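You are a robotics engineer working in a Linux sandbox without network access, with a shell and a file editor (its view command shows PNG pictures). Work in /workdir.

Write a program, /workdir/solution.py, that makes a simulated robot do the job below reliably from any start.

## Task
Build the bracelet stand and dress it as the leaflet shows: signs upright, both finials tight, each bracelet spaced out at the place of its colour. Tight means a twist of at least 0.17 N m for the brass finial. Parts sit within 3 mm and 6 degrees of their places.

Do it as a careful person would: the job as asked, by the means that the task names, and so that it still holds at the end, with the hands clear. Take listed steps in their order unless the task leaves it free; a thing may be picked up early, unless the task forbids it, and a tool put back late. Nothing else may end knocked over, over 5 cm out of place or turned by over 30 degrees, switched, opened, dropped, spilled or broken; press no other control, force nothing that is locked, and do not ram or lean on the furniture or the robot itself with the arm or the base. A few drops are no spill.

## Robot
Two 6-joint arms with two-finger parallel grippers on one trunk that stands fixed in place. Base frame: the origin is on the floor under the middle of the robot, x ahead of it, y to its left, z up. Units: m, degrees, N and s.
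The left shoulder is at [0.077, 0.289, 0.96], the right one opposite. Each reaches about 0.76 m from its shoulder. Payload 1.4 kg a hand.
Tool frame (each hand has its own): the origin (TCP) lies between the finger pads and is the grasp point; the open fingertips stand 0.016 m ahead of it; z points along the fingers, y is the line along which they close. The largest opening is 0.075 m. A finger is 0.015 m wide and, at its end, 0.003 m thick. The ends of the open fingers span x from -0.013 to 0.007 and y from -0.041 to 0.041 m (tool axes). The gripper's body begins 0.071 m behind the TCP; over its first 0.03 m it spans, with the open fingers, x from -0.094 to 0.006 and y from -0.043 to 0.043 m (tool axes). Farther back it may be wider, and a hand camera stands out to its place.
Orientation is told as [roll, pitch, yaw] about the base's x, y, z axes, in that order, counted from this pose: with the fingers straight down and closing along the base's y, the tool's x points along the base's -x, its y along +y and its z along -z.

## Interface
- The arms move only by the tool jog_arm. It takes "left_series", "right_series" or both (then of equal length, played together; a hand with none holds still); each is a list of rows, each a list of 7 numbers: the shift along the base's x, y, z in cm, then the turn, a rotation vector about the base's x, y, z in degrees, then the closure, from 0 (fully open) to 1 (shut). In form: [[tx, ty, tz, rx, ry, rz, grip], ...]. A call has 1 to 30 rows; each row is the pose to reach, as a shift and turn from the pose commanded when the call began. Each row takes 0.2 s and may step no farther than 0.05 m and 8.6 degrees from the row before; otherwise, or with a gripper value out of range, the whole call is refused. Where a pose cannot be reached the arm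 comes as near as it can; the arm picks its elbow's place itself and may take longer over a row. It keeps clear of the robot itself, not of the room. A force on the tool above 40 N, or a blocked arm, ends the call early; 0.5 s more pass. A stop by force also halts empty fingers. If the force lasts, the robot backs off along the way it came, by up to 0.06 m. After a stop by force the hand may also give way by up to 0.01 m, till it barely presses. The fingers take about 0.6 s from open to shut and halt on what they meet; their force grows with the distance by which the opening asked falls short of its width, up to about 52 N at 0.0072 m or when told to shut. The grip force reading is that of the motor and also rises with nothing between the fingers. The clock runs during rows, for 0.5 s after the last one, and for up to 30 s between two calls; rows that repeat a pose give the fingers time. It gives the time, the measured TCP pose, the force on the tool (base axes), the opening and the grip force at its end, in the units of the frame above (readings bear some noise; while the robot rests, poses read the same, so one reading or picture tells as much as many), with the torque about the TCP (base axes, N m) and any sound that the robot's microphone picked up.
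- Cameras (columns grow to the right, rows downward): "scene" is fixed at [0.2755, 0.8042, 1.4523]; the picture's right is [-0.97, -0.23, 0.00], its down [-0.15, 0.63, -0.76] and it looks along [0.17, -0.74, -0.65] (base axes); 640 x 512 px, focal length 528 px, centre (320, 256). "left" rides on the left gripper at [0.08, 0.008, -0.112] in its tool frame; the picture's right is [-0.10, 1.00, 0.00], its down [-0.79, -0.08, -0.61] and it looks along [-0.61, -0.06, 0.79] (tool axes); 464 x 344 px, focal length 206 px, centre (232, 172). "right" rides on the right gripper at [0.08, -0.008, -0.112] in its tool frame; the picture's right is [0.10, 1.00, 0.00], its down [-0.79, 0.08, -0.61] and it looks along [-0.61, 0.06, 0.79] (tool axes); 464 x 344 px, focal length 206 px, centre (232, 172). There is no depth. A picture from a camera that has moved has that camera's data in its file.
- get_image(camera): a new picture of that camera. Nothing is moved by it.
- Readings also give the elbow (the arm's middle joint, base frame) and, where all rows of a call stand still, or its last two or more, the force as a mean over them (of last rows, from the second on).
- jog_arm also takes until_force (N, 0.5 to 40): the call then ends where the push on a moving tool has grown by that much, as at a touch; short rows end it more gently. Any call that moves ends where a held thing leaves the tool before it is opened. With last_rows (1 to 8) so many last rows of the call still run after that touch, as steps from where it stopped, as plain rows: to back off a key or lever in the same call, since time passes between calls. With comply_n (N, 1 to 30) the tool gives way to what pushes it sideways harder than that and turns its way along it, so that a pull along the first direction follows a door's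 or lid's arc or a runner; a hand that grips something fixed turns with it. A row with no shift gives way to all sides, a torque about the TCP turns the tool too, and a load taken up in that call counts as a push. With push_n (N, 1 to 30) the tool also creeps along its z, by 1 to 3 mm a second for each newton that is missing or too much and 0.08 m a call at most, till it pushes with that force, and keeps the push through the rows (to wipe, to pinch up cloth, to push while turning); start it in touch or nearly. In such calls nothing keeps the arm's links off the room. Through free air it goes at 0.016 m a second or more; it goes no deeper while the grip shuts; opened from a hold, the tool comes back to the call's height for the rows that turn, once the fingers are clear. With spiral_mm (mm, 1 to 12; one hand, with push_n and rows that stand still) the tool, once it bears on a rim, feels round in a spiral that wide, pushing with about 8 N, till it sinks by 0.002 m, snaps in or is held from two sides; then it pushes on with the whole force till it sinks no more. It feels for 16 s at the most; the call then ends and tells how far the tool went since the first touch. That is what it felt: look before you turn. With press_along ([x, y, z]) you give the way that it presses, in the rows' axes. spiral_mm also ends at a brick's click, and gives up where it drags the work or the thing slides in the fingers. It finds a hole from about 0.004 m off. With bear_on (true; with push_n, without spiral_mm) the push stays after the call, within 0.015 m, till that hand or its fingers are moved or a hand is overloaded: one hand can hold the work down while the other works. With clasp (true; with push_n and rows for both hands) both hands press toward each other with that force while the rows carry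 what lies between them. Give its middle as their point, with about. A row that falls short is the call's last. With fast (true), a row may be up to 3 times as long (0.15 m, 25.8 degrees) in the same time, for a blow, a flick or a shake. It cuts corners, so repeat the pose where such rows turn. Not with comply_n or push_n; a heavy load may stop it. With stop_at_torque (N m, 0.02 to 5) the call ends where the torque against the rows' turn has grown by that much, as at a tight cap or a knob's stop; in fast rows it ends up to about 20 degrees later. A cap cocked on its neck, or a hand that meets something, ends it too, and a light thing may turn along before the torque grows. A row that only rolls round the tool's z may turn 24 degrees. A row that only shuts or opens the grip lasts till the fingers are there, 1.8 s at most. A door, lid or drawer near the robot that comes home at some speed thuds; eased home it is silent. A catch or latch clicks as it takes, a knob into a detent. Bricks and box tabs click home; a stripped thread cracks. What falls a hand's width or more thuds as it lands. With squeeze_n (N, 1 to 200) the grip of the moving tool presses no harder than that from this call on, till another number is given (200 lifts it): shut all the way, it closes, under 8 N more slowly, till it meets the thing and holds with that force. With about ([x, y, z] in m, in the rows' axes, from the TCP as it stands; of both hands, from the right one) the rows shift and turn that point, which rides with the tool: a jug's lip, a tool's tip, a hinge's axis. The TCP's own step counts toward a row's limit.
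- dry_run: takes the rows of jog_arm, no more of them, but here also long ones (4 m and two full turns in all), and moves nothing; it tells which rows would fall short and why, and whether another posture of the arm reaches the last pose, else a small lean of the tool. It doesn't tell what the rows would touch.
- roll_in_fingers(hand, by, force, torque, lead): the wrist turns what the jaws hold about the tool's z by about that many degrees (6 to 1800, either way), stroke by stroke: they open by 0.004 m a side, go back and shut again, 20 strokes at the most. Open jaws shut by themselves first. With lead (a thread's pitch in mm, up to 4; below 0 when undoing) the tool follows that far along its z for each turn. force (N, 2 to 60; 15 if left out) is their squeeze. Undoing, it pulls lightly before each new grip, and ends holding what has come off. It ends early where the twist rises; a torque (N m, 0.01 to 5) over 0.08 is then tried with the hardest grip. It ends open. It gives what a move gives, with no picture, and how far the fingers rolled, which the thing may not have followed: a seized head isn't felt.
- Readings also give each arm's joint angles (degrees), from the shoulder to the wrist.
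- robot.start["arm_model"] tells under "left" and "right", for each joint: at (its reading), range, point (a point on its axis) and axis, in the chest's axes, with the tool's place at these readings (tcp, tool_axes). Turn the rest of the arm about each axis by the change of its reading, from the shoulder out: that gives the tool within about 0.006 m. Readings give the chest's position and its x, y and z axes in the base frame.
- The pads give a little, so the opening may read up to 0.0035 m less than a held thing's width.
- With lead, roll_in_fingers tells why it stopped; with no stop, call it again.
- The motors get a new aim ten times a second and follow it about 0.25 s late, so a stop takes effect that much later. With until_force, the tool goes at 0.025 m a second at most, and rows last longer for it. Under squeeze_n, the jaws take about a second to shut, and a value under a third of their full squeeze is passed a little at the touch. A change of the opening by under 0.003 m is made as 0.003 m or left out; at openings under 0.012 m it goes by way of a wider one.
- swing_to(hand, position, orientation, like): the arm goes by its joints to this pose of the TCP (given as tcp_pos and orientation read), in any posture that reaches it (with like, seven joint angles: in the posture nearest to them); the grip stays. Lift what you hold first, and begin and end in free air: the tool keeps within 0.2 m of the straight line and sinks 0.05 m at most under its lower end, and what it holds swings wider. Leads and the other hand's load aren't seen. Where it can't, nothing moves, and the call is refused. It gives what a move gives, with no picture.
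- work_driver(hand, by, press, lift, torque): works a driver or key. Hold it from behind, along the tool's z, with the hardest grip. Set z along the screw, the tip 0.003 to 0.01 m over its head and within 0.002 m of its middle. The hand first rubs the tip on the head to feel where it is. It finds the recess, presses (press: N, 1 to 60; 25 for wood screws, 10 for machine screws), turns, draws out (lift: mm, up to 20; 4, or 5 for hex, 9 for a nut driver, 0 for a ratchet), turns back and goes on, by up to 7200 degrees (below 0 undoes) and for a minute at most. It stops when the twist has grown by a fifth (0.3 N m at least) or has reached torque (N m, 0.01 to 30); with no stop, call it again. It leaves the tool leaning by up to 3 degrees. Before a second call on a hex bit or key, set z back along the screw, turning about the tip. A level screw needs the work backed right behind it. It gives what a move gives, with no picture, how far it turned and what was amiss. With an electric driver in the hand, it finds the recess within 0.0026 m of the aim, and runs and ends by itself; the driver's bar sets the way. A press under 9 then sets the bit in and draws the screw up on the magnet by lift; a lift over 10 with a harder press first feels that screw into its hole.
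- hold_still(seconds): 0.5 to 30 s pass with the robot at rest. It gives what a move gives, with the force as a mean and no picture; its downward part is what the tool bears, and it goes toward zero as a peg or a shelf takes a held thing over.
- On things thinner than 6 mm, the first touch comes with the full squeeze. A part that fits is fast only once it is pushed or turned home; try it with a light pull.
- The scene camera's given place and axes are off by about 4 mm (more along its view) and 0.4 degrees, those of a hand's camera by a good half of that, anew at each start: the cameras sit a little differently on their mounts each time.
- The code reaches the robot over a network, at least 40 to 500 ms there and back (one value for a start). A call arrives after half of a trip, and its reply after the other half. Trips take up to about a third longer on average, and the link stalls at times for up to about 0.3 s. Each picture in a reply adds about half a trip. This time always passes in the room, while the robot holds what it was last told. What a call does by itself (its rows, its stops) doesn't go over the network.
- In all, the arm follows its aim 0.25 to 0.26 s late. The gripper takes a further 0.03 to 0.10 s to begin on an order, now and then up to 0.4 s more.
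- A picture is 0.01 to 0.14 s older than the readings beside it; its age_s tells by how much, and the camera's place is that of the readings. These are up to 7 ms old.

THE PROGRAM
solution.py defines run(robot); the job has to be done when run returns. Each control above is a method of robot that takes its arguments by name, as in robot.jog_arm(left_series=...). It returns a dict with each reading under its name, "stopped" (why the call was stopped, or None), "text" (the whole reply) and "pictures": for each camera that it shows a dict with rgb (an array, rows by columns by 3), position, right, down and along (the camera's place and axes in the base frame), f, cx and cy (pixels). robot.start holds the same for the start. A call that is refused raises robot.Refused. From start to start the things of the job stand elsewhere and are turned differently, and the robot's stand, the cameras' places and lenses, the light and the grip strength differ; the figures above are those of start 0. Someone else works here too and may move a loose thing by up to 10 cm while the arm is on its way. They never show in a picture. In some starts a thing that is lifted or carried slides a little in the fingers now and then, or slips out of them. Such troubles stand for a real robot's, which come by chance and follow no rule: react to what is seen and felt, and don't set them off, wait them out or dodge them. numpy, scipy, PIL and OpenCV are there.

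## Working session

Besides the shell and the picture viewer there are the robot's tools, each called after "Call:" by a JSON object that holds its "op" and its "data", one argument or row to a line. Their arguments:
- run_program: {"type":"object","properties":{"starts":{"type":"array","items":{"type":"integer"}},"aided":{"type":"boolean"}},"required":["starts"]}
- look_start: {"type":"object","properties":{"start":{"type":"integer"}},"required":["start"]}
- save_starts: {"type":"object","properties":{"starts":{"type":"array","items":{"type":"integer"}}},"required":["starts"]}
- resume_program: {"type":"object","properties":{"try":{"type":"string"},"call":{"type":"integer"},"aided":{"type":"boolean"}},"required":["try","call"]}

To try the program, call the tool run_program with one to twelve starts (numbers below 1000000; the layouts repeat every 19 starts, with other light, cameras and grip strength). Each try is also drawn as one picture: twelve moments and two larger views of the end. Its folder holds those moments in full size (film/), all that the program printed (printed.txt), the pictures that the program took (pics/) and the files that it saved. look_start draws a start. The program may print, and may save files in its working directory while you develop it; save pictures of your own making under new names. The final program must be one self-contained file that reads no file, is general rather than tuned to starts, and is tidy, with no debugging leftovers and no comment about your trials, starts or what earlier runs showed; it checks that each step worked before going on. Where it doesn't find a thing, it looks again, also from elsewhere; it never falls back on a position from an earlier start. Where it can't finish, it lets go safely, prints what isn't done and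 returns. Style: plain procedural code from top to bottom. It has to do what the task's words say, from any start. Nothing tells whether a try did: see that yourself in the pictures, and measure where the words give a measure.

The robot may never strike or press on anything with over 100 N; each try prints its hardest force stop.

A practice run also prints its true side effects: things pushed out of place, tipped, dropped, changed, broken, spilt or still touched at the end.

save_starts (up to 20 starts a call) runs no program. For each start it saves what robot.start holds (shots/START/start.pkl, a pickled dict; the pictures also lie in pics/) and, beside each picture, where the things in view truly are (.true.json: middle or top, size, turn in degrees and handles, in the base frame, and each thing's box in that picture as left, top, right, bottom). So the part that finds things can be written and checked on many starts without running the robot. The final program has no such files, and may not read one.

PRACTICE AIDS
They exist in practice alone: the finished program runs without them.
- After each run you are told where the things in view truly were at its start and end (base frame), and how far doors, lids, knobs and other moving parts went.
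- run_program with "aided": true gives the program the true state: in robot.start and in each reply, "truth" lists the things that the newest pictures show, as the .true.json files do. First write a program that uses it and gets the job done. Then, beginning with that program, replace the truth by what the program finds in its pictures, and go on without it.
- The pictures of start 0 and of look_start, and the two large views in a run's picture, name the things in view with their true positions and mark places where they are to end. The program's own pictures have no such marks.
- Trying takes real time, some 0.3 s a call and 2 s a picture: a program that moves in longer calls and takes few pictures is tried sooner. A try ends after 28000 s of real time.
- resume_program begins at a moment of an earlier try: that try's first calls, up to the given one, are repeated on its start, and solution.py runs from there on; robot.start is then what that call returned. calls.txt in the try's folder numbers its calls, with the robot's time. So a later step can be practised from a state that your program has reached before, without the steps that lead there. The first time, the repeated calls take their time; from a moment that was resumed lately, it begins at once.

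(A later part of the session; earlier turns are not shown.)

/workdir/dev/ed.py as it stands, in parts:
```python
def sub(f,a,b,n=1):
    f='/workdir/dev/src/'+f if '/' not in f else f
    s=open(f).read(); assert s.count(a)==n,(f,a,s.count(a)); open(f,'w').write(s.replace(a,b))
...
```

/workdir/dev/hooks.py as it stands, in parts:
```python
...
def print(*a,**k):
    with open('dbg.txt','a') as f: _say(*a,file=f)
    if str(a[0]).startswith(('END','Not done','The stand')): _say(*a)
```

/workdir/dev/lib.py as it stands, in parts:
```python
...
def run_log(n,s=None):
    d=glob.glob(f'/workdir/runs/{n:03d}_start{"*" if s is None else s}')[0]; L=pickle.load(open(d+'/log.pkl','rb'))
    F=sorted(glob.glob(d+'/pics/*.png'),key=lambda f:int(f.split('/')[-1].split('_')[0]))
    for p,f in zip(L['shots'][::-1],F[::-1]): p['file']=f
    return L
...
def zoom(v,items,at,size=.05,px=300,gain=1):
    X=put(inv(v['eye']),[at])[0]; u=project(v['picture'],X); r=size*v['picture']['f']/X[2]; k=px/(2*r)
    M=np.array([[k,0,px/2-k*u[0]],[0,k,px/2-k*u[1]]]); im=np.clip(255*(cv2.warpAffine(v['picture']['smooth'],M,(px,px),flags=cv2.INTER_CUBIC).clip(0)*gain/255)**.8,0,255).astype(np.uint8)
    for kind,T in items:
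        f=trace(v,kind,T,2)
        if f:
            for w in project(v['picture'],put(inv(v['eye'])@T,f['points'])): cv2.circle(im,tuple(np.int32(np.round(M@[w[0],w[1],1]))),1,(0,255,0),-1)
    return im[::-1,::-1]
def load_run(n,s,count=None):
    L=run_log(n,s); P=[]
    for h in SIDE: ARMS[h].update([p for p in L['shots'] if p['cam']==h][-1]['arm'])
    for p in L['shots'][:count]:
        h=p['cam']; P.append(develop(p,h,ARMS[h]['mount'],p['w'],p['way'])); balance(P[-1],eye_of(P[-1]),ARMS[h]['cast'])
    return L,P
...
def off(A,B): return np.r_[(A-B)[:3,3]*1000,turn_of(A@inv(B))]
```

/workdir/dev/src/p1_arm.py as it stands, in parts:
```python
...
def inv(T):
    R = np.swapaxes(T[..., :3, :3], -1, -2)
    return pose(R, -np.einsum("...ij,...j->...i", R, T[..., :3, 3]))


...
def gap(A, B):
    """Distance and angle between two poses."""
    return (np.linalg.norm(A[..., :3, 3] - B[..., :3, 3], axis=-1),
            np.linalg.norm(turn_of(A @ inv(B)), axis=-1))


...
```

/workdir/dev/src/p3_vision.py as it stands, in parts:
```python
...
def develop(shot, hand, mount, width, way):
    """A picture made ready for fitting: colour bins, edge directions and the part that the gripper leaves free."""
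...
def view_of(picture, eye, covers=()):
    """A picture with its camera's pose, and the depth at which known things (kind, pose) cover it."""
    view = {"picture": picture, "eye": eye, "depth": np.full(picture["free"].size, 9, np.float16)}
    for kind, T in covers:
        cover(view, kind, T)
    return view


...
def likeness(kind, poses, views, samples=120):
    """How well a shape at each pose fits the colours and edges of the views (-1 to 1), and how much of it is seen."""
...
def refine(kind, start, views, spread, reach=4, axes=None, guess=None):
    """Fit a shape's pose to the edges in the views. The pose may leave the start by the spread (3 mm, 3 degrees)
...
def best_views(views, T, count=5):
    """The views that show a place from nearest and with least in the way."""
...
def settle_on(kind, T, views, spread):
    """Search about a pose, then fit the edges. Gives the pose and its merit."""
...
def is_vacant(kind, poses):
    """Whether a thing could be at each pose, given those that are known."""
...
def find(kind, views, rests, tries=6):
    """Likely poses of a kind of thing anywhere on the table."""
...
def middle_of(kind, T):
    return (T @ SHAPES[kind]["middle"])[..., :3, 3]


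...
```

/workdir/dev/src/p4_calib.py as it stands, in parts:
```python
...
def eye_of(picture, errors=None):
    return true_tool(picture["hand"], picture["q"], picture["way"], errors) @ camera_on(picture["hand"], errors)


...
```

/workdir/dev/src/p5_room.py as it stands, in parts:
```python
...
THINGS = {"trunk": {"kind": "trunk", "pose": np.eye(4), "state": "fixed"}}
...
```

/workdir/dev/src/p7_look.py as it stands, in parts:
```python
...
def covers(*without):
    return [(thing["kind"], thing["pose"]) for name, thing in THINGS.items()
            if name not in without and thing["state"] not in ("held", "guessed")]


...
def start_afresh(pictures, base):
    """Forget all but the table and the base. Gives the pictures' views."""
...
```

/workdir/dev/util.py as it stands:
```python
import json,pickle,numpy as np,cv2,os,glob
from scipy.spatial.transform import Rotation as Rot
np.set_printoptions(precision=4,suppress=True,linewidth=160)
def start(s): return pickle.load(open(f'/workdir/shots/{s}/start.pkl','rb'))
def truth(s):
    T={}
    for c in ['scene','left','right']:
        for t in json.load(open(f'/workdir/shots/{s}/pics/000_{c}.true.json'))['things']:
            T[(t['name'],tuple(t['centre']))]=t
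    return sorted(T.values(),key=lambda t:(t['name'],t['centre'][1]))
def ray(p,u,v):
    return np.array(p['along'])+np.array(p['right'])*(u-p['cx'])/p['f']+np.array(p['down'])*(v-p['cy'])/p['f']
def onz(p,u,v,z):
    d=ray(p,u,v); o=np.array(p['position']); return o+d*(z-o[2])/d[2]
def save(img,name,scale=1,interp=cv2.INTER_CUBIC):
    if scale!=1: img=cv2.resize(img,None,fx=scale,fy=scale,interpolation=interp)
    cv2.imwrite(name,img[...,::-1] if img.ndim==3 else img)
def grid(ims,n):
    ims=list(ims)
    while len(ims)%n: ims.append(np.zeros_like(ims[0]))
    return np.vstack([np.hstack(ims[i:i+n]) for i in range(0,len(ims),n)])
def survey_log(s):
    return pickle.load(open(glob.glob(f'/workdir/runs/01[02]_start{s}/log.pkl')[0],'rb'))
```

```bash
cd /workdir/dev; cat src/p2_shapes.py src/p4_calib.py; cat lib.py; cat mkworlds.py
```

```text
# ---------------------------------------------------------------- shapes of the things (sizes in mm)

TABLE_Z = 0.74
# Materials: mean and spread of log red/green, log blue/green and log brightness, each relative to the table top.
MATERIALS = {
    "table": (0.01, -0.01, -0.15, 0.02, 0.035, 0.35),
    "walnut": (0.35, -0.21, -0.95, 0.045, 0.05, 0.35),
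    "oak": (0.25, -0.35, -0.7, 0.06, 0.08, 0.4),
    "brass": (0.27, -0.68, -0.9, 0.08, 0.22, 0.4),
    "velvet": (-0.03, 0.16, -1.05, 0.03, 0.045, 0.4),
    "grey": (0.02, 0.05, -0.9, 0.03, 0.04, 0.4),
    "pale": (0.0, 0.02, -0.3, 0.03, 0.04, 0.35),
    "paper": (-0.01, 0.1, 0.0, 0.03, 0.05, 0.3),
    "black": (0.08, 0.0, -2.1, 0.11, 0.1, 0.5),
    "red": (1.0, 0.0, -1.2, 0.25, 0.08, 0.35),
    "laced": (0.14, -0.22, -0.6, 0.07, 0.1, 0.45),
}
MATERIAL = {name: k for k, name in enumerate(MATERIALS)}
AXES = np.eye(3)


def spaced(half, step):
    n = int(np.ceil(2 * half / step))
    return (np.arange(n) + 0.5) * 2 * half / n - half


def block(size, centre, material, step=6):
    """A box as edge samples (point, direction, two face normals, outline only), skin samples, solid and opaque cores."""
    half, centre = np.array(size) / 2, np.array(centre, float)
    edges, skin = [], []
    for k in range(3):
        i, j = (k + 1) % 3, (k + 2) % 3
        for a in (-1, 1):
            for b in (-1, 1):
                corner = centre + a * half[i] * AXES[i] + b * half[j] * AXES[j]
                edges += [np.r_[corner + t * AXES[k], AXES[k], a * AXES[i], b * AXES[j], 0] for t in spaced(half[k], step)]
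            skin += [np.r_[centre + a * half[k] * AXES[k] + u * AXES[i] + v * AXES[j], a * AXES[k], MATERIAL[material]]
                     for u in spaced(half[i], step) for v in spaced(half[j], step)]
    return {"edges": edges, "skin": skin, "solids": [(pose(p=centre), half, -1)], "cores": [(pose(p=centre), half)]}


def drum(radius, length, centre, axis, material, cap=None, wall=None, step=6):
    """The same for a cylinder along one axis, or for a tube with that wall."""
    centre, along = np.array(centre, float), AXES[axis]
    ray = lambda a: np.cos(a) * AXES[(axis + 1) % 3] + np.sin(a) * AXES[(axis + 2) % 3]
    edges, skin = [], []
    for a in np.arange(32) * np.pi / 16:
        edges += [np.r_[centre + radius * ray(a) + t * along, along, ray(a - np.pi / 32), ray(a + np.pi / 32), 1]
                  for t in spaced(length / 2, 1.5 * step)]
    for r, out, paint in [(radius, 1, material)] + ([(radius - wall, -1, cap)] if wall else []):
        for a in spaced(np.pi, min(step / r, 0.4)):
            edges += [np.r_[centre + r * ray(a) + end * length / 2 * along, ray(a + np.pi / 2), end * along, out * ray(a), 0]
                      for end in (-1, 1)]
            skin += [np.r_[centre + r * ray(a) + t * along, out * ray(a), MATERIAL[paint]] for t in spaced(length / 2, step)]
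    frame = lambda a, r: pose(np.array([ray(a), ray(a + np.pi / 2), along]).T, centre + r * ray(a))
    if wall:
        solid = (frame(0, 0), np.array([wall, wall, length]) / 2, radius - wall / 2)
        cores = [(frame(a, solid[2]), np.array([wall - 1, radius / 2, length]) / 2) for a in np.arange(12) * np.pi / 6]
    else:
        skin += [np.r_[centre + r * ray(a) + end * length / 2 * along, end * along, MATERIAL[cap or material]]
                 for end in (-1, 1) for r in spaced(radius / 2, step) + radius / 2 for a in spaced(np.pi, step / r)]
        solid = (frame(0, 0), np.array([radius, radius, length / 2]), 0)
        cores = [(frame(a, 0), solid[1] * [0.69, 0.69, 1]) for a in (0, np.pi / 4)]
    return {"edges": edges, "skin": skin, "solids": [solid], "cores": cores}


def mouth(size, centre, up, material, step=4):
    """The rim of a rectangular hole in a level face, and what is seen in it."""
    half, centre, normal = np.array(size) / 2, np.array(centre, float), up * AXES[2]
    edges = [np.r_[centre + a * half[1 - k] * AXES[1 - k] + t * AXES[k], AXES[k], normal, normal, 0]
             for k in (0, 1) for a in (-1, 1) for t in spaced(half[k], step)]
    skin = [np.r_[centre + [u, v, 0], normal, MATERIAL[material]]
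            for u in spaced(half[0], step) for v in spaced(half[1], step)] if material else []
    return {"edges": edges, "skin": skin, "solids": [], "cores": [], "holes": [(pose(p=centre), np.r_[half, 1], -1)]}


def patch(piece):
    """Only the colour of a piece."""
    return {**piece, "edges": [], "solids": [], "cores": []}


def distance_to(solids, points):
    """Signed distance from points to the nearest solid: a box, or a cylinder or tube with that middle radius."""
    frames, halves, middles = solids
    local = put(inv(frames), points)
    across = np.abs(np.hypot(local[..., :1], local[..., 1:2]) - middles[:, None, None]) * [1, 0]
    over = np.abs(np.where(middles[:, None, None] < 0, local, np.concatenate([across, local[..., 2:]], -1))) - halves[:, None]
    return (np.linalg.norm(np.maximum(over, 0), axis=-1) + np.minimum(over.max(-1), 0)).min(0)


def stacked(rows):
    """Rows of a pose and sizes in mm as one array for each column, in m."""
    frames, *sizes = map(np.array, zip(*rows))
    return pose(frames[:, :3, :3], frames[:, :3, 3] / 1000), *[size / 1000 for size in sizes]


def shape(*pieces):
    """Join pieces; skin that lies in a hole or against another piece is dropped."""
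    order, skin = np.random.default_rng(0).permutation, []
    for piece in pieces:
        others = [solid for other in pieces if other is not piece for solid in other["solids"] + other.get("holes", [])]
        own = np.reshape(piece["skin"], (-1, 7))
        skin += list(own[distance_to(stacked(others), own[:, :3] / 1000) > 0.0001] if others else own)
    edges, skin = order([row for piece in pieces for row in piece["edges"]]), order(skin)
    edges[:, :3] /= 1000
    skin[:, :3] /= 1000
    frames, cores = stacked([core for piece in pieces for core in piece["cores"]])
    return {"edges": edges, "skin": skin, "frames": frames, "cores": cores - 0.0003,
            "solids": stacked([solid for piece in pieces for solid in piece["solids"]]),
            "radius": np.linalg.norm(edges[:, :3], axis=1).max(), "middle": pose(p=(edges[:, :3].min(0) + edges[:, :3].max(0)) / 2)}


def finger_shape():
    """The outline of the open fingers as their camera sees it."""
    corners = np.array([[-41.6, 2, -23.3], [-26.2, 0.5, -8.1], [-9.7, 0.6, 14.9], [4.8, 0, 15], [4.8, 2.9, 15.4],
                        [4.8, 7.8, -11.6], [4.8, 15.1, -29.1], [4.8, 21.2, -43.8]]) + [0, 500 * FULL_OPEN, 0]
    edges = [np.r_[((a + b) / 2 + t * unit(b - a)) / 1000, unit(b - a), [0.6, 0, -0.8] * 2, 0]
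             for line in (corners, corners * [1, -1, 1]) for a, b in zip(line, line[1:])
             for t in spaced(np.linalg.norm(b - a) / 2, 3)]
    return {"edges": np.array(edges), "frames": np.zeros((0, 4, 4)), "cores": np.zeros((0, 3))}


def post_shape(shaft):
    return shape(block((20, 20, shaft), (0, 0, shaft / 2), "oak"), block((14, 14, TENON), (0, 0, shaft + TENON / 2), "oak"),
                 drum(2.4, STUD, (0, 0, shaft + TENON + STUD / 2), 2, "brass", step=4))


def sign_shape(material):
    return shape(block((4, 54, 54), (0, 0, 0), material, 5))


TENON, STUD, HUB = 44, 12, 46
SHAFT = {"short post": 71, "tall post": 156}
SOCKET_X = {"short post": -30, "tall post": 66}
SLOT_X, SLOT_Y = -86, {"cream sign": 64, "black sign": 0, "red sign": -64}
POCKET_X = (-72, -24, 24, 72)
SHAPES = {
    "base": shape(block((208, 204, 28), (0, 0, -14), "walnut", 8),
                  *[mouth((21, 21), (x, 0, 0), 1, "black") for x in SOCKET_X.values()],
                  *[mouth((5.2, 55.4), (SLOT_X, y, 0), 1, "black", 7) for y in SLOT_Y.values()]),
    "stand": shape(block((208, 204, 28), (0, 0, -14), "walnut", 50), block((6, 184, 34), (SLOT_X, 0, 17), "pale", 50),
                   *[block((66, 250, SHAFT[post] + 36), (x, 0, SHAFT[post] / 2 + 18), "velvet", 50) for post, x in SOCKET_X.items()]),
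    "slab": shape(block((206, 206, 28), (0, 0, -14), "walnut", 8)),
    "bar": shape(block((36, HUB, HUB), (0, 0, 0), "oak"), *[mouth((15, 15), (0, 0, 23 * up), up, None) for up in (-1, 1)],
                 *[drum(22, 107, (71.5 * end, 0, 0), 0, "velvet", "brass", step=8) for end in (-1, 1)]),
    "short post": post_shape(SHAFT["short post"]),
    "tall post": post_shape(SHAFT["tall post"]),
    "collar": shape(*[block((40, 9, 9), (0, 15.5 * end, 0), "brass", 4) for end in (-1, 1)],
                    *[block((9, 40, 9), (15.5 * end, 0, 0), "brass", 4) for end in (-1, 1)]),
    "finial": shape(drum(12, 14.5, (0, 0, -3.75), 2, "brass", step=4), drum(8, 5, (0, 0, 6), 2, "brass", step=4),
                    mouth((5, 5), (0, 0, -11), -1, "black", 2)),
    "cream sign": sign_shape("pale"),
    "black sign": sign_shape("black"),
    "red sign": sign_shape("red"),
    "bracelet": shape(drum(31.7, 19.5, (0, 0, 0), 0, "laced", "black", wall=2.4)),
    "tray": shape(block((210, 72, 16), (0, 0, 0), "grey", 8), *[mouth((26, 54), (x, 0, 8), 1, "grey", 8) for x in POCKET_X]),
    "rack": shape(block((104, 72, 22), (0, 0, 0), "pale")),
    "holder": shape(block((44, 94, 30), (0, 0, 0), "pale")),
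    "leaflet": shape(block((3, 420, 310), (0, 0, 155), "paper", 50), patch(block((3.4, 420, 10), (0, 0, 6), "paper", 8)),
                     patch(block((3, 420, 20), (0, 0, -15), "table", 10)),
                     {**block((200, 430, 315), (103, 0, 157), "paper", 200), "edges": [], "skin": []}),
    "trunk": shape(block((370, 910, 36), (-20, 0, 839), "black", 50), block((90, 90, 900), (-100, 0, 1200), "black", 90)),
    "guard": shape(block((370, 910, 57), (-20, 0, 828.5), "black", 400)),
    "low clutter": shape(block((900, 1600, 75), (600, 0, 37), "table", 400)),
    "high clutter": shape(block((900, 1600, 75), (600, 0, 37), "table", 400), block((700, 1600, 215), (720, 0, 107), "table", 400),
                          block((300, 1600, 270), (870, 0, 135), "table", 400)),
    "fingers": finger_shape(),
}
# The ways in which each kind lies on the table, and the turn after which it looks the same.
POST_RESTS = {"upright": (shift(z=0.006), 90), "standing": (shift(), 90), "lying": (shift(z=0.01) @ spin(y=90), 360)}
SIGN_RESTS = {"upright": (shift(z=0.033), 180), "lying": (shift(z=0.002) @ spin(y=90), 360)}
RESTS = {
    "base": {"upright": (shift(z=0.028), 360)},
    "slab": {"upright": (shift(z=0.028), 90)},
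    "bar": {"upright": (shift(z=0.023), 180), "lying": (shift(z=0.023) @ spin(x=90), 180)},
    "short post": POST_RESTS, "tall post": POST_RESTS,
    "collar": {"upright": (shift(z=0.0045), 90), "on edge": (shift(z=0.02) @ spin(y=90), 180)},
    "finial": {"upright": (shift(z=0.011), 1), "lying": (shift(z=0.012) @ spin(y=90), 360),
               "upturned": (shift(z=0.011) @ spin(y=180), 1)},
    "cream sign": SIGN_RESTS, "black sign": SIGN_RESTS, "red sign": SIGN_RESTS,
    "bracelet": {"upright": (shift(z=0.035), 180), "lying": (shift(z=0.01) @ spin(y=90), 1)},
    "tray": {"upright": (shift(z=0.008), 180)},
    "leaflet": {"upright": (spin(y=31), 90)},
}


# ---------------------------------------------------------------- where the hands truly are

# An arm's errors (degrees and mm), row by row: joint zeros, its mount's shift and turn, its camera's shift and turn,
# and the joints' backlash, flex and play. Each has a usual value and a spread.
ERROR_MEAN = np.array([[0, 0.37, 0.29, -0.3, 0, 0], [0, 0, 0, 0, -0.97, 0], [0, 0, 0, 0, 0, 0],
                       [-0.12, -0.02, 0, -0.01, -0.05, -0.05], [0, -0.04, -0.05, -0.18, 0, 0], [0, 0, 0, -0.14, -0.19, 0]])
ERROR_SPREAD = np.array([[0.6, 0.6, 0.6, 2.5, 2, 3], [8, 5, 2.5, 0.3, 0.35, 0], [0.4, 0.4, 0.4, 0.3, 0.3, 0.3],
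                         [0.07] * 6, [0, 0.03, 0.03, 0.2, 0.2, 0], [0, 0, 0, 0.15, 0.15, 0]])
ARMS = {hand: {"errors": ERROR_MEAN, "mount": CAMERA_MOUNT[hand]} for hand in SIDE}


def joint_error(hand, q, way, errors):
    zeros, _, _, backlash, flex, play = errors
    torque = weight_torque(hand, q)
    return zeros + backlash * way + flex * torque + play * np.tanh(10 * torque)


def mount_error(hand, errors):
    return pose(p=shoulder(hand)) @ nudge(errors[1]) @ pose(p=-shoulder(hand))


def true_tool(hand, q, way=0.0, errors=None):
    """The pose of the tool at these joint readings, after the joints last moved this way."""
    errors = ARMS[hand]["errors"] if errors is None else errors
    return mount_error(hand, errors) @ forward(hand, q + joint_error(hand, q, way, errors))


def joints_for(hand, T, way=0.0):
    """The joint readings at which the tool truly has this pose; NaN where there are none."""
    errors = ARMS[hand]["errors"]
    q = inverse(hand, inv(mount_error(hand, errors)) @ T)
    return q - joint_error(hand, q - errors[0], way, errors)


def camera_on(hand, errors=None):
    errors = ARMS[hand]["errors"] if errors is None else errors
    return nudge(errors[2]) @ ARMS[hand]["mount"]


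def eye_of(picture, errors=None):
    return true_tool(picture["hand"], picture["q"], picture["way"], errors) @ camera_on(picture["hand"], errors)


def fit_mount(hand, pictures):
    """Find the camera's place on the gripper from pictures of the open fingers."""
    views = [view_of({**picture, "free": np.ones_like(picture["free"])}, CAMERA_MOUNT[hand]) for picture in pictures]
    fingers = refine("fingers", np.eye(4), views, [2.5, 2.5, 2.5, 0.02, 0.02, 0.02], 10)[0]
    ARMS[hand]["mount"] = inv(fingers) @ CAMERA_MOUNT[hand]


def fit_cast(hand, pictures):
    """Find the colour that this camera gives to the table top."""
    tints = np.vstack([table_pixels(picture, eye_of(picture)) for picture in pictures])
    ARMS[hand]["cast"] = np.median(tints[tints[:, 2] > np.percentile(tints[:, 2], 45)], 0)
    for picture in pictures:
        balance(picture, eye_of(picture), ARMS[hand]["cast"])


def rough_errors(hand, pictures):
    """Search for the joint zeros at which all pictures show the base in one place. Gives that pose, or None."""
    ARMS[hand]["errors"] = ERROR_MEAN
    fit_cast(hand, pictures)
    views = [view_of(picture, eye_of(picture)) for picture in pictures]
    poses = hunches("slab", "upright", chart(views, (0.1, -0.5), (0.85, 0.55)), 20)
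    if not len(poses):
        return None
    start = poses[np.argmax(sum(likeness("slab", poses, views)))]
    random, mean, spread = np.random.default_rng(2), np.zeros(12), np.eye(12)
    for _ in range(9):
        z = random.multivariate_normal(mean, spread, 250)
        errors = np.repeat(ERROR_MEAN[:, None], len(z), 1)
        errors[0] += z[:, :6] * ERROR_SPREAD[0]
        errors[1, :, :3] += z[:, 6:9] * ERROR_SPREAD[1, :3]
        poses = start @ nudge(np.c_[25 * z[:, 9:11], np.zeros((len(z), 3)), 5 * z[:, 11]])
        score = sum(sum(likeness("slab", view["eye"] @ inv(eye_of(view["picture"], errors)) @ poses, [view], 80)) for view in views)
        best = np.argsort(0.03 * (z[:, :9] ** 2).sum(1) - score)[:30]
        mean, spread = z[best].mean(0), 0.75 * np.cov(z[best].T) + 0.25 * spread
    ARMS[hand]["errors"] = errors[:, best].mean(1)
    return poses[best[0]]


def sighting(picture, kind, T, reach):
    """The base's pose in the camera by one picture alone, or None if that isn't clear."""
    view = view_of(picture, eye_of(picture))
    T, share, count, information = refine(kind, T, [view], [10, 10, 10, 3, 3, 3], reach, view["eye"])
    if share < 0.8 or count < 60:
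        return None
    noise = np.diag(np.repeat([0.0003, np.radians(0.06)], 3) ** 2) * (1 if kind == "base" else 25)
    weight = np.linalg.cholesky(np.linalg.inv(np.linalg.inv(information + np.eye(6)) + noise)).T
    return picture["q"], picture["way"], inv(view["eye"]) @ T, weight


def fit_errors(sightings, base):
    """Fit the arms' errors and the base's pose to the sightings of each hand. Gives the pose and each one's misfit."""
    stacks = {hand: [np.array(part) for part in zip(*found)] for hand, found in sightings.items()}
    errors_in = lambda z: zip(stacks, ERROR_MEAN + ERROR_SPREAD * z[3:].reshape(-1, 6, 6))
    base_in = lambda z: base @ nudge(np.array([z[0], z[1], 0, 0, 0, z[2]]))

    def misfits(z):
        rows = []
        for hand, errors in errors_in(z):
            q, way, seen, weight = stacks[hand]
            off = seen @ inv(base_in(z)) @ true_tool(hand, q, way, errors) @ camera_on(hand, errors)
            rows.append(np.einsum("nij,nj->ni", weight, np.c_[off[:, :3, 3], np.radians(turn_of(off))]))
        return np.vstack(rows)

    def eased(z):
        rows = misfits(z)
        return np.r_[(rows / (1 + (rows ** 2).sum(1, keepdims=True) / 25) ** 0.35).ravel(), z[3:]]

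    start = [(ARMS[hand]["errors"] - ERROR_MEAN).ravel() / np.maximum(ERROR_SPREAD.ravel(), 1e-6) for hand in stacks]
    z = least_squares(eased, np.concatenate([np.zeros(3)] + start), ftol=1e-3, max_nfev=30).x
    for hand, errors in errors_in(z):
        ARMS[hand]["errors"] = errors
    return base_in(z), np.linalg.norm(misfits(z), axis=1)


def calibrate(pictures, base, rounds=(("base", 5), ("base", 3))):
    """Improve the errors of the arms that took these pictures. Gives the base's pose, or None if they don't agree on one."""
    for kind, reach in rounds:
        found = {}
        for picture in pictures:
            found.setdefault(picture["hand"], []).extend(filter(None, [sighting(picture, kind, base, reach)]))
        if min(map(len, found.values())) < 4:
            return None
        base, misfits = fit_errors(found, pose(rot([0, 0, yaw_of(base)]), np.r_[base[:2, 3], TABLE_Z + 0.028]))
    return base if np.median(misfits) < 5 else None


def first_calibration(hand, pictures):
    """The same for an arm of which nothing is known yet."""
    base = rough_errors(hand, pictures)
    if base is None or (base := calibrate(pictures, base, (("slab", 8), ("slab", 5)))) is None:
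        return None
    views = best_views([view_of(picture, eye_of(picture)) for picture in pictures], base, 8)
    fits = [settle_on("base", base @ spin(z=yaw), views, [2, 2, 0, 0, 0, 1]) for yaw in (0, 90, 180, 270)]
    return calibrate(pictures, max(fits, key=lambda fit: fit[1])[0])
import sys,time; sys.path.insert(0,'/workdir/dev')
from util import *
for _f in sorted(glob.glob('/workdir/dev/src/p*.py')): exec(compile(open(_f).read(),_f,'exec'))
bare=view_of
def overlay(view,items,k=2,mask=False):
    pic=view['picture']; im=cv2.resize(np.clip(pic['smooth'],0,255).astype(np.uint8),None,fx=k,fy=k,interpolation=cv2.INTER_CUBIC)
    if mask: im[cv2.resize(pic['free'].astype(np.uint8),None,fx=k,fy=k,interpolation=cv2.INTER_NEAREST)==0,0]+=60
    for kind,T in items:
        f=trace(view,kind,T,2)
        if f:
            for u in project(pic,put(inv(view['eye'])@T,f['points'])): cv2.circle(im,tuple(np.int32((u+.5)*k)),max(1,k//3),(0,255,0),-1)
    return im[::-1,::-1]
def true_things(s):
    out=[]
    for t in truth(s):
        n=t['name']; c=np.array(t['centre']); y=t['yaw']
        if 'base' in n: out.append(('base',pose(rot([0,0,y+90]),[c[0],c[1],.768])))
        elif 'post' in n: out.append((n.split()[0]+' post',pose(rot([0,0,y+90]),[c[0],c[1],.746])))
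        elif 'collar' in n: out.append(('collar',pose(rot([0,0,y]),c)))
        elif 'velvet' in n: out.append(('bar',pose(rot([0,0,y]),c)))
        elif 'bracelet' in n: out.append(('bracelet',pose(rot([0,0,y])@rot([0,t['tilt'],0]),c)))
    S=sorted([t['centre'] for t in truth(s) if 'sign' in t['name']])
    if len(S)==3: out+=[(k+' sign',pose(p=c)) for k,c in zip(('red','cream','black'),S)]
    return out
def oldcam(h,p,q,way,tau,mount):
    T=forward(h,q+p[:6]+p[17:23]*way+p[23:29]*tau+p[29:35]*np.tanh(tau/.1)); sh=pose(p=shoulder(h))
    return sh@pose(rot([p[9],p[10],0]),p[6:9]/1000)@inv(sh)@T@pose(rot(p[11:14]),p[14:17]/1000)@mount
def true_views(s):
    CAL=pickle.load(open('/tmp/cal.pkl','rb')); OUT=pickle.load(open('/tmp/sight.pkl','rb')); L,M=survey_log(s); V=[]
    for h in SIDE:
        o=OUT[s,h]; W=[]
        for x in o['S']:
            p=L[x['i']]; pic=develop(p,h,o['mount'],p['w'],p['way']); W.append(bare(pic,oldcam(h,CAL[s,h],x['q'],x['way'],x['tau'],o['mount'])))
        t=np.vstack([table_pixels(v['picture'],v['eye']) for v in W]); t=t[t[:,2]>np.percentile(t[:,2],45)]; cast=np.median(t,0)
        for v in W: balance(v['picture'],v['eye'],cast)
        V+=W
    return V
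def more_things(s):
    T=true_things(s); d=dict(T)
    T.append(('holder',pose(p=np.r_[(d['short post'][:2,3]+d['tall post'][:2,3])/2,.753]))); T.append(('rack',pose(p=np.r_[d["cream sign"][:2,3],.752])))
    return T
def crop(v,items,at,size=.09,k=6):
    X=put(inv(v['eye']),[at])[0]; u=project(v['picture'],X); r=int(size*206/X[2]); 
    if not in_sight(v['picture'],X,u)[0]: return None
    im=overlay(v,items,k)[::-1,::-1]; return cv2.resize(cv2.getRectSubPix(np.ascontiguousarray(im),(2*r*k,2*r*k),tuple((u+.5)*k)),(460,460),interpolation=cv2.INTER_AREA)[::-1,::-1]
def load_survey(s):
    L,M=survey_log(s); P=[]
    for h in SIDE:
        fit_mount(h,[develop(p,h,CAMERA_MOUNT[h],p['w'],p['way']) for p in L if p['cam']==h and p['w']>.07])
        P+=[develop(p,h,ARMS[h]['mount'],p['w'],p['way']) for p in L if p['cam']==h]
    return P
def cal_views(s):
    """views by the program's own calibration, and the pose that takes truth into that frame"""
    P=load_survey(s)
    if not os.path.exists(f'/tmp/c{s}.pkl'):
        B=calibrate(P); pickle.dump((B,{h:dict(ARMS[h]) for h in SIDE}),open(f'/tmp/c{s}.pkl','wb'))
    B,A=pickle.load(open(f'/tmp/c{s}.pkl','rb'))
    for h in SIDE: ARMS[h].update(A[h]); fit_cast(h,[p for p in P if p['hand']==h])
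    return [view_of(p,eye_of(p),[('trunk',np.eye(4))]) for p in P],B,B@inv(dict(true_things(s))['base'])
LAST=[]
def dbg(*a): LAST[:]=a
def run_log(n,s=None):
    d=glob.glob(f'/workdir/runs/{n:03d}_start{"*" if s is None else s}')[0]; L=pickle.load(open(d+'/log.pkl','rb'))
    F=sorted(glob.glob(d+'/pics/*.png'),key=lambda f:int(f.split('/')[-1].split('_')[0]))
    for p,f in zip(L['shots'][::-1],F[::-1]): p['file']=f
    return L
def shot_view(p,cov=()):
    if 'rgb' not in p: p['rgb']=cv2.imread(p['file'])[...,::-1].copy()
    h=p['cam']; ARMS[h].update(p['arm']); pic=develop(p,h,ARMS[h]['mount'],p['w'],p['way'])
    if 'cast' in ARMS[h]: balance(pic,eye_of(pic),ARMS[h]['cast'])
    return view_of(pic,eye_of(pic),cov)
def zoom(v,items,at,size=.05,px=300,gain=1):
    X=put(inv(v['eye']),[at])[0]; u=project(v['picture'],X); r=size*v['picture']['f']/X[2]; k=px/(2*r)
    M=np.array([[k,0,px/2-k*u[0]],[0,k,px/2-k*u[1]]]); im=np.clip(255*(cv2.warpAffine(v['picture']['smooth'],M,(px,px),flags=cv2.INTER_CUBIC).clip(0)*gain/255)**.8,0,255).astype(np.uint8)
    for kind,T in items:
        f=trace(v,kind,T,2)
        if f:
            for w in project(v['picture'],put(inv(v['eye'])@T,f['points'])): cv2.circle(im,tuple(np.int32(np.round(M@[w[0],w[1],1]))),1,(0,255,0),-1)
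    return im[::-1,::-1]
def load_run(n,s,count=None):
    L=run_log(n,s); P=[]
    for h in SIDE: ARMS[h].update([p for p in L['shots'] if p['cam']==h][-1]['arm'])
    for p in L['shots'][:count]:
        h=p['cam']; P.append(develop(p,h,ARMS[h]['mount'],p['w'],p['way'])); balance(P[-1],eye_of(P[-1]),ARMS[h]['cast'])
    return L,P
def report(s,things=None,least=0):
    things=things or THINGS; W=things['base']['pose']@inv(dict(true_things(s))['base']); o=''
    for n,t in things.items():
        c=[gap(t['pose'],W@T)[0]*1000 for k,T in more_things(s) if k==t['kind']]
        if n not in('trunk','base','unknown') and (not c or min(c)>least): o+='%s(%d,%d,%d)%s '%(n.replace('bracelet','b'),*t['pose'][:3,3]*1000,'e%.0f'%min(c) if c else '')
    print(s,o)
import copy
def world(s):
    st=copy.deepcopy(pickle.load(open('/workdir/dev/worlds.pkl','rb'))[s][2]); THINGS.clear(); THINGS.update(st['things']); TABLE[:]=st['table']
    for h in SIDE: ARMS[h].clear(); ARMS[h].update(st['arms'][h])
COL={'teal':(0,150,150),'blue':(0,0,255),'purple':(150,0,200),'red':(255,0,0),'orange':(255,140,0),'yellow':(220,200,0),'green':(0,180,0),'white':(150,150,150)}
def draw(k=330,label=''):
    im=np.full((int(.8*k),int(1.4*k),3),255,np.uint8); f=lambda p:(int((.7-p[1])*k),int((.9-p[0])*k))
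    cv2.rectangle(im,f(TABLE[0]),f(TABLE[1]),(200,200,200))
    for n,t in THINGS.items():
        for p in put(t['pose'],SHAPES[t['kind']]['edges'][:,:3]): cv2.circle(im,f(p),0,COL.get(n.split()[0],(0,0,0)),-1)
    cv2.putText(im,label,(3,14),0,.5,(0,0,0)); return im
_world=world
def world(s):
    _world(s)
    for n,t in THINGS.items():
        t['tried']=[]; t['missed']=[]
        if t['kind'] in HANDLING: set_down(t)
def off(A,B): return np.r_[(A-B)[:3,3]*1000,turn_of(A@inv(B))]
from lib import *
W={}
for n in (16,17,18):
    for d in sorted(glob.glob(f'/workdir/runs/{n:03d}_start*/log.pkl')):
        s=int(d.split('start')[1].split('/')[0]); L=pickle.load(open(d,'rb'))
        if L['marks']: W[s]=(n,L['marks'][0][1],L['marks'][0][2])
W[9]=(*W[9][:2],{**W[9][2],'things':pickle.load(open('/tmp/w9.pkl','rb'))[0]})
for s in (0,4,7,8): W[s]=(*W[s][:2],{**W[s][2],'things':pickle.load(open(f'/tmp/w{s}.pkl','rb'))[0]})
for s in W: W[s][2]['things'].pop('unknown',0)
pickle.dump(W,open('worlds.pkl','wb')); print({s:W[s][:2] for s in sorted(W)})
```

```bash
cd /workdir/dev; export OMP_NUM_THREADS=1 OPENBLAS_NUM_THREADS=1; cat > t_lr.py <<'E'
from lib import *
for s in (21,22):
    L=run_log(58,s); p=L['shots'][-1]; print(s,len(L['shots']))
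    W=pickle.load(open('worlds.pkl','rb'))[s%19][2]['things']
    D=p['things']['base']['pose']@inv(W['base']['pose'])
    print(' base',p['things']['base']['pose'][:3,3].round(3),W['base']['pose'][:3,3].round(3))
    for n,t in p['things'].items():
        c=sorted((gap(t['pose'],D@w['pose'])[0]*1000,m) for m,w in W.items() if w['kind']==t['kind'])
        print('  ',n,t['pose'][:3,3].round(3),t.get('rest'),c[:1])
    print(' world'); 
    for m,w in W.items():
        c=sorted(gap(t['pose'],D@w['pose'])[0]*1000 for n,t in p['things'].items() if w['kind']==t['kind'])
        if not c or c[0]>8: print('   missing',m,(D@w['pose'])[:3,3].round(3),w.get('rest'))
    print({h:p['arm']['cast'] for h,p in {q['cam']:q for q in L['shots']}.items()})
E
python t_lr.py
```

```text
21 92
 base [ 0.454 -0.032  0.768] [ 0.454 -0.032  0.768]
   trunk [0. 0. 0.] None [(np.float64(0.8929346097168699), 'trunk')]
   unknown [0.   0.   0.74] None []
   base [ 0.454 -0.032  0.768] upright [(np.float64(0.0), 'base')]
   leaflet [ 0.615 -0.046  0.742] upright [(np.float64(26.26769133081013), 'leaflet')]
   bar 1 [ 0.4   -0.308  0.762] upright [(np.float64(1.1937464122735157), 'bar 1')]
   bar 2 [0.627 0.357 0.764] upright [(np.float64(2.61755186556122), 'bar 2')]
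   tall post [0.503 0.259 0.745] upright [(np.float64(4.689581109419117), 'tall post')]
   short post [0.505 0.199 0.745] upright [(np.float64(2.998969374698502), 'short post')]
   holder [0.504 0.229 0.754] upright [(np.float64(3.597663052390514), 'holder')]
   red sign [ 0.467 -0.247  0.773] upright [(np.float64(3.6065265110672726), 'red sign')]
   cream sign [ 0.508 -0.248  0.773] upright [(np.float64(3.1376041928876974), 'cream sign')]
   black sign [ 0.548 -0.247  0.773] upright [(np.float64(3.6354837486573994), 'black sign')]
   rack [ 0.507 -0.247  0.751] upright [(np.float64(3.626113027014751), 'rack')]
   bracelet 0 [ 0.257 -0.148  0.75 ] lying [(np.float64(0.35606941280688326), 'purple bracelet')]
   bracelet 1 [0.336 0.153 0.75 ] lying [(np.float64(0.6902627880681066), 'teal bracelet')]
   bracelet 2 [0.24  0.404 0.75 ] lying [(np.float64(0.2567055707200167), 'red bracelet')]
   bracelet 3 [ 0.343 -0.325  0.771] upright [(np.float64(1.195087136031749), 'orange bracelet')]
   bracelet 4 [ 0.282 -0.374  0.777] upright [(np.float64(3.5439164527288756), 'blue bracelet')]
   bracelet 5 [0.377 0.34  0.776] upright [(np.float64(1.8242669830904465), 'yellow bracelet')]
   tray 1 [0.377 0.316 0.748] upright [(np.float64(0.3262524968864335), 'tray 1')]
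   tray 2 [ 0.282 -0.302  0.748] upright [(np.float64(3.7208461364218435), 'tray 2')]
   collar 1 [0.547 0.466 0.744] upright [(np.float64(1.1716511266044354), 'collar 2')]
   collar 2 [0.694 0.233 0.745] upright [(np.float64(1.1625110356569326), 'collar 1')]
   finial 1 [ 0.622 -0.32   0.751] upright [(np.float64(1.7126891804851172), 'finial 1')]
   finial 2 [ 0.671 -0.397  0.751] upright [(np.float64(1.6226742677685035), 'finial 2')]
   bracelet 6 [0.241 0.155 0.75 ] lying [(np.float64(0.09816582020689729), 'green bracelet')]
 world
   missing leaflet [ 0.62 -0.02  0.74] upright
   missing white bracelet [ 0.339 -0.213  0.773] upright
{'left': array([ 0.0738, -0.1785,  5.2485], dtype=float32), 'right': array([ 0.0828, -0.1882,  5.2633], dtype=float32)}
22 64
 base [0.556 0.121 0.768] [0.556 0.121 0.768]
   trunk [0. 0. 0.] None [(np.float64(0.153242705204013), 'trunk')]
   unknown [0.   0.   0.74] None []
   base [0.556 0.121 0.768] upright [(np.float64(0.0), 'base')]
   leaflet [0.743 0.054 0.742] upright [(np.float64(13.600921218426121), 'leaflet')]
   bar 1 [0.427 0.277 0.763] upright [(np.float64(0.20414998767055553), 'bar 1')]
   bar 2 [ 0.493 -0.132  0.764] upright [(np.float64(0.34337469082653405), 'bar 2')]
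   red sign [ 0.572 -0.099  0.773] upright [(np.float64(0.8958788933831183), 'red sign')]
   cream sign [ 0.612 -0.1    0.773] upright [(np.float64(0.4586877097642876), 'cream sign')]
   black sign [ 0.653 -0.099  0.772] upright [(np.float64(1.1641456367190723), 'black sign')]
   rack [ 0.612 -0.098  0.751] upright [(np.float64(1.2492039476168328), 'rack')]
   bracelet 0 [0.356 0.061 0.75 ] lying [(np.float64(1.178773519856111), 'purple bracelet')]
   bracelet 1 [0.441 0.596 0.75 ] lying [(np.float64(0.6097119325266425), 'red bracelet')]
   bracelet 2 [0.54  0.435 0.772] upright [(np.float64(1.314142757515108), 'yellow bracelet')]
   bracelet 3 [ 0.387 -0.226  0.778] upright [(np.float64(0.34722545036372626), 'blue bracelet')]
   bracelet 4 [0.363 0.358 0.776] upright [(np.float64(1.9990103662781644), 'teal bracelet')]
   bracelet 5 [0.366 0.406 0.777] upright [(np.float64(2.623764355496201), 'green bracelet')]
   bracelet 6 [ 0.388 -0.177  0.775] upright [(np.float64(0.9902488095882424), 'orange bracelet')]
   tray 1 [0.367 0.43  0.748] upright [(np.float64(0.6781934198495471), 'tray 1')]
   tray 2 [ 0.387 -0.154  0.748] upright [(np.float64(0.13650888551489113), 'tray 2')]
   bracelet 7 [ 0.387 -0.13   0.778] upright [(np.float64(4.19521218183586), 'white bracelet')]
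   collar 1 [0.729 0.609 0.744] upright [(np.float64(0.7949028651797206), 'collar 2')]
   finial 1 [ 0.474 -0.342  0.751] upright [(np.float64(2.975470624559038), 'finial 2')]
   finial 2 [ 0.562 -0.254  0.751] upright [(np.float64(1.92040410056172), 'finial 1')]
   collar 2 [0.655 0.271 0.744] upright [(np.float64(0.593621856387735), 'collar 1')]
 world
   missing leaflet [0.742 0.068 0.742] upright
   missing tall post [0.608 0.406 0.746] upright
   missing short post [0.607 0.346 0.746] upright
   missing holder [0.608 0.376 0.755] upright
{'left': array([ 0.12  , -0.2909,  5.2119], dtype=float32), 'right': array([ 0.0776, -0.2618,  5.0798], dtype=float32)}
```

```bash
cd /workdir/dev; export OMP_NUM_THREADS=1 OPENBLAS_NUM_THREADS=1; cat > t_lr2.py <<'E'
from lib import *
s=int(sys.argv[1]); name=sys.argv[2]
L,P=load_run(58,s); p=L['shots'][-1]
W=pickle.load(open('worlds.pkl','rb'))[s%19][2]['things']; D=p['things']['base']['pose']@inv(W['base']['pose'])
V=start_afresh(P,p['things']['base']['pose'])
THINGS.clear(); THINGS.update(p['things'])
V=[view_of(q,eye_of(q),covers()) for q in P]
T=D@W[name]['pose']; kind=W[name]['kind']
B=best_views(V,T,8)
for n in (3,5,8):
    T2,m=settle_on(kind,T,B[:n],[4,4,2,0,0,5]); print(n,m,off(T2,T), likeness(kind,T2[None],B[:n],200), refine(kind,T2,B[:n],[1,1,1,1,1,1],3)[1:3])
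print('vacant',is_vacant(kind,T2[None]))
print([(round(m,2),r,X[:3,3].round(3)) for m,r,X in find(kind,V,['upright'])])
at=middle_of(kind,T)
save(grid([zoom(v,[(kind,T2)] if k%2 else [],at,.09 if 'post' in name else .06,300) for k,v in enumerate(B)],4))
E
rm -f /tmp/o.png; python t_lr2.py 21 "white bracelet"; cp /tmp/o.png /tmp/o1.png;  python t_lr2.py 22 "tall post"; cp /tmp/o.png /tmp/o2.png
```

```text
Traceback (most recent call last):
  File "/workdir/dev/t_lr2.py", line 3, in <module>
    L,P=load_run(58,s); p=L['shots'][-1]
        ~~~~~~~~^^^^^^
  File "/workdir/dev/lib.py", line 84, in load_run
    h=p['cam']; P.append(develop(p,h,ARMS[h]['mount'],p['w'],p['way'])); balance(P[-1],eye_of(P[-1]),ARMS[h]['cast'])
                         ~~~~~~~^^^^^^^^^^^^^^^^^^^^^^^^^^^^^^^^^^^^^^
  File "/workdir/dev/src/p3_vision.py", line 51, in develop
    smooth = cv2.GaussianBlur(shot["rgb"].astype(np.float32), (0, 0), 0.6)
                              ~~~~^^^^^^^
KeyError: 'rgb'
cp: cannot stat '/tmp/o.png': No such file or directory
Traceback (most recent call last):
  File "/workdir/dev/t_lr2.py", line 3, in <module>
    L,P=load_run(58,s); p=L['shots'][-1]
        ~~~~~~~~^^^^^^
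  File "/workdir/dev/lib.py", line 84, in load_run
    h=p['cam']; P.append(develop(p,h,ARMS[h]['mount'],p['w'],p['way'])); balance(P[-1],eye_of(P[-1]),ARMS[h]['cast'])
                         ~~~~~~~^^^^^^^^^^^^^^^^^^^^^^^^^^^^^^^^^^^^^^
  File "/workdir/dev/src/p3_vision.py", line 51, in develop
    smooth = cv2.GaussianBlur(shot["rgb"].astype(np.float32), (0, 0), 0.6)
                              ~~~~^^^^^^^
KeyError: 'rgb'
cp: cannot stat '/tmp/o.png': No such file or directory
```

```bash
cd /workdir/dev; export OMP_NUM_THREADS=1 OPENBLAS_NUM_THREADS=1; python - <<'E'
from ed import *
sub('/workdir/dev/lib.py',"        h=p['cam']; P.append(develop(","        p=dict(p,rgb=cv2.imread(p['file'])[...,::-1].copy()); h=p['cam']; P.append(develop(")
E
cat ed.py; rm -f /tmp/o.png; python t_lr2.py 21 "white bracelet"; cp /tmp/o.png /tmp/o1.png;  python t_lr2.py 22 "tall post"; cp /tmp/o.png /tmp/o2.png
```

```text
def sub(f,a,b,n=1):
    f='/workdir/dev/src/'+f if '/' not in f else f
    s=open(f).read(); assert s.count(a)==n,(f,a,s.count(a)); open(f,'w').write(s.replace(a,b))
def between(f,a,b,new):
    f='/workdir/dev/src/'+f; s=open(f).read(); assert s.count(a)==1,(f,a,s.count(a)); i=s.index(a); j=s.index(b,i) if b else len(s); open(f,'w').write(s[:i]+new+s[j:])
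3 0.5575658338150498 [0.1794 0.0424 0.0389 0.0032 0.0178 1.0058] (array([0.246]), array([0.6295])) (np.float64(0.6971830985915493), 139)
5 0.5322836445814318 [ 0.1582  0.1316  0.0261 -0.0015 -0.0132  0.8212] (array([0.1053]), array([0.629])) (np.float64(0.7621359223300971), 203)
8 0.5104506975630234 [ 0.1546  0.1574  0.1927 -0.0061 -0.0329  0.9361] (array([0.0936]), array([0.62])) (np.float64(0.7107692307692308), 322)
vacant [ True]
[(0.24, 'upright', array([0.208, 0.158, 0.774])), (0.16, 'upright', array([0.722, 0.177, 0.776])), (0.18, 'upright', array([0.52 , 0.651, 0.775])), (0.13, 'upright', array([0.375, 0.639, 0.777])), (0.53, 'upright', array([ 0.339, -0.213,  0.773])), (0.15, 'upright', array([0.387, 0.642, 0.774]))]
3 0.6187484511218695 [ 2.7275 -0.9273  0.6324  0.1323 -0.06    0.5086] (array([0.6406]), array([0.587])) (np.float64(0.7195121951219512), 161)
5 0.5659076421181057 [-0.9347  0.2447  0.5304  0.2502 -0.1468 -0.0103] (array([0.6683]), array([0.5189])) (np.float64(0.5784883720930233), 341)
8 0.5700975724969077 [-0.5806  0.1669  0.4956  0.2168 -0.29    0.0932] (array([0.6553]), array([0.5066])) (np.float64(0.6057494866529775), 484)
vacant [ True]
[(0.43, 'upright', array([0.608, 0.405, 0.743]))]Traceback (most recent call last):
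  File "/workdir/dev/t_lr2.py", line 15, in <module>
    save(grid([zoom(v,[(kind,T2)] if k%2 else [],at,.09 if 'post' in name else .06,300) for k,v in enumerate(B)],4))
    ~~~~^^^^^^^^^^^^^^^^^^^^^^^^^^^^^^^^^^^^^^^^^^^^^^^^^^^^^^^^^^^^^^^^^^^^^^^^^^^^^^^^^^^^^^^^^^^^^^^^^^^^^^^^^^^^
TypeError: save() missing 1 required positional argument: 'name'
cp: cannot stat '/tmp/o.png': No such file or directory
Traceback (most recent call last):
  File "/workdir/dev/t_lr2.py", line 15, in <module>
    save(grid([zoom(v,[(kind,T2)] if k%2 else [],at,.09 if 'post' in name else .06,300) for k,v in enumerate(B)],4))
    ~~~~^^^^^^^^^^^^^^^^^^^^^^^^^^^^^^^^^^^^^^^^^^^^^^^^^^^^^^^^^^^^^^^^^^^^^^^^^^^^^^^^^^^^^^^^^^^^^^^^^^^^^^^^^^^^
TypeError: save() missing 1 required positional argument: 'name'
cp: cannot stat '/tmp/o.png': No such file or directory
```

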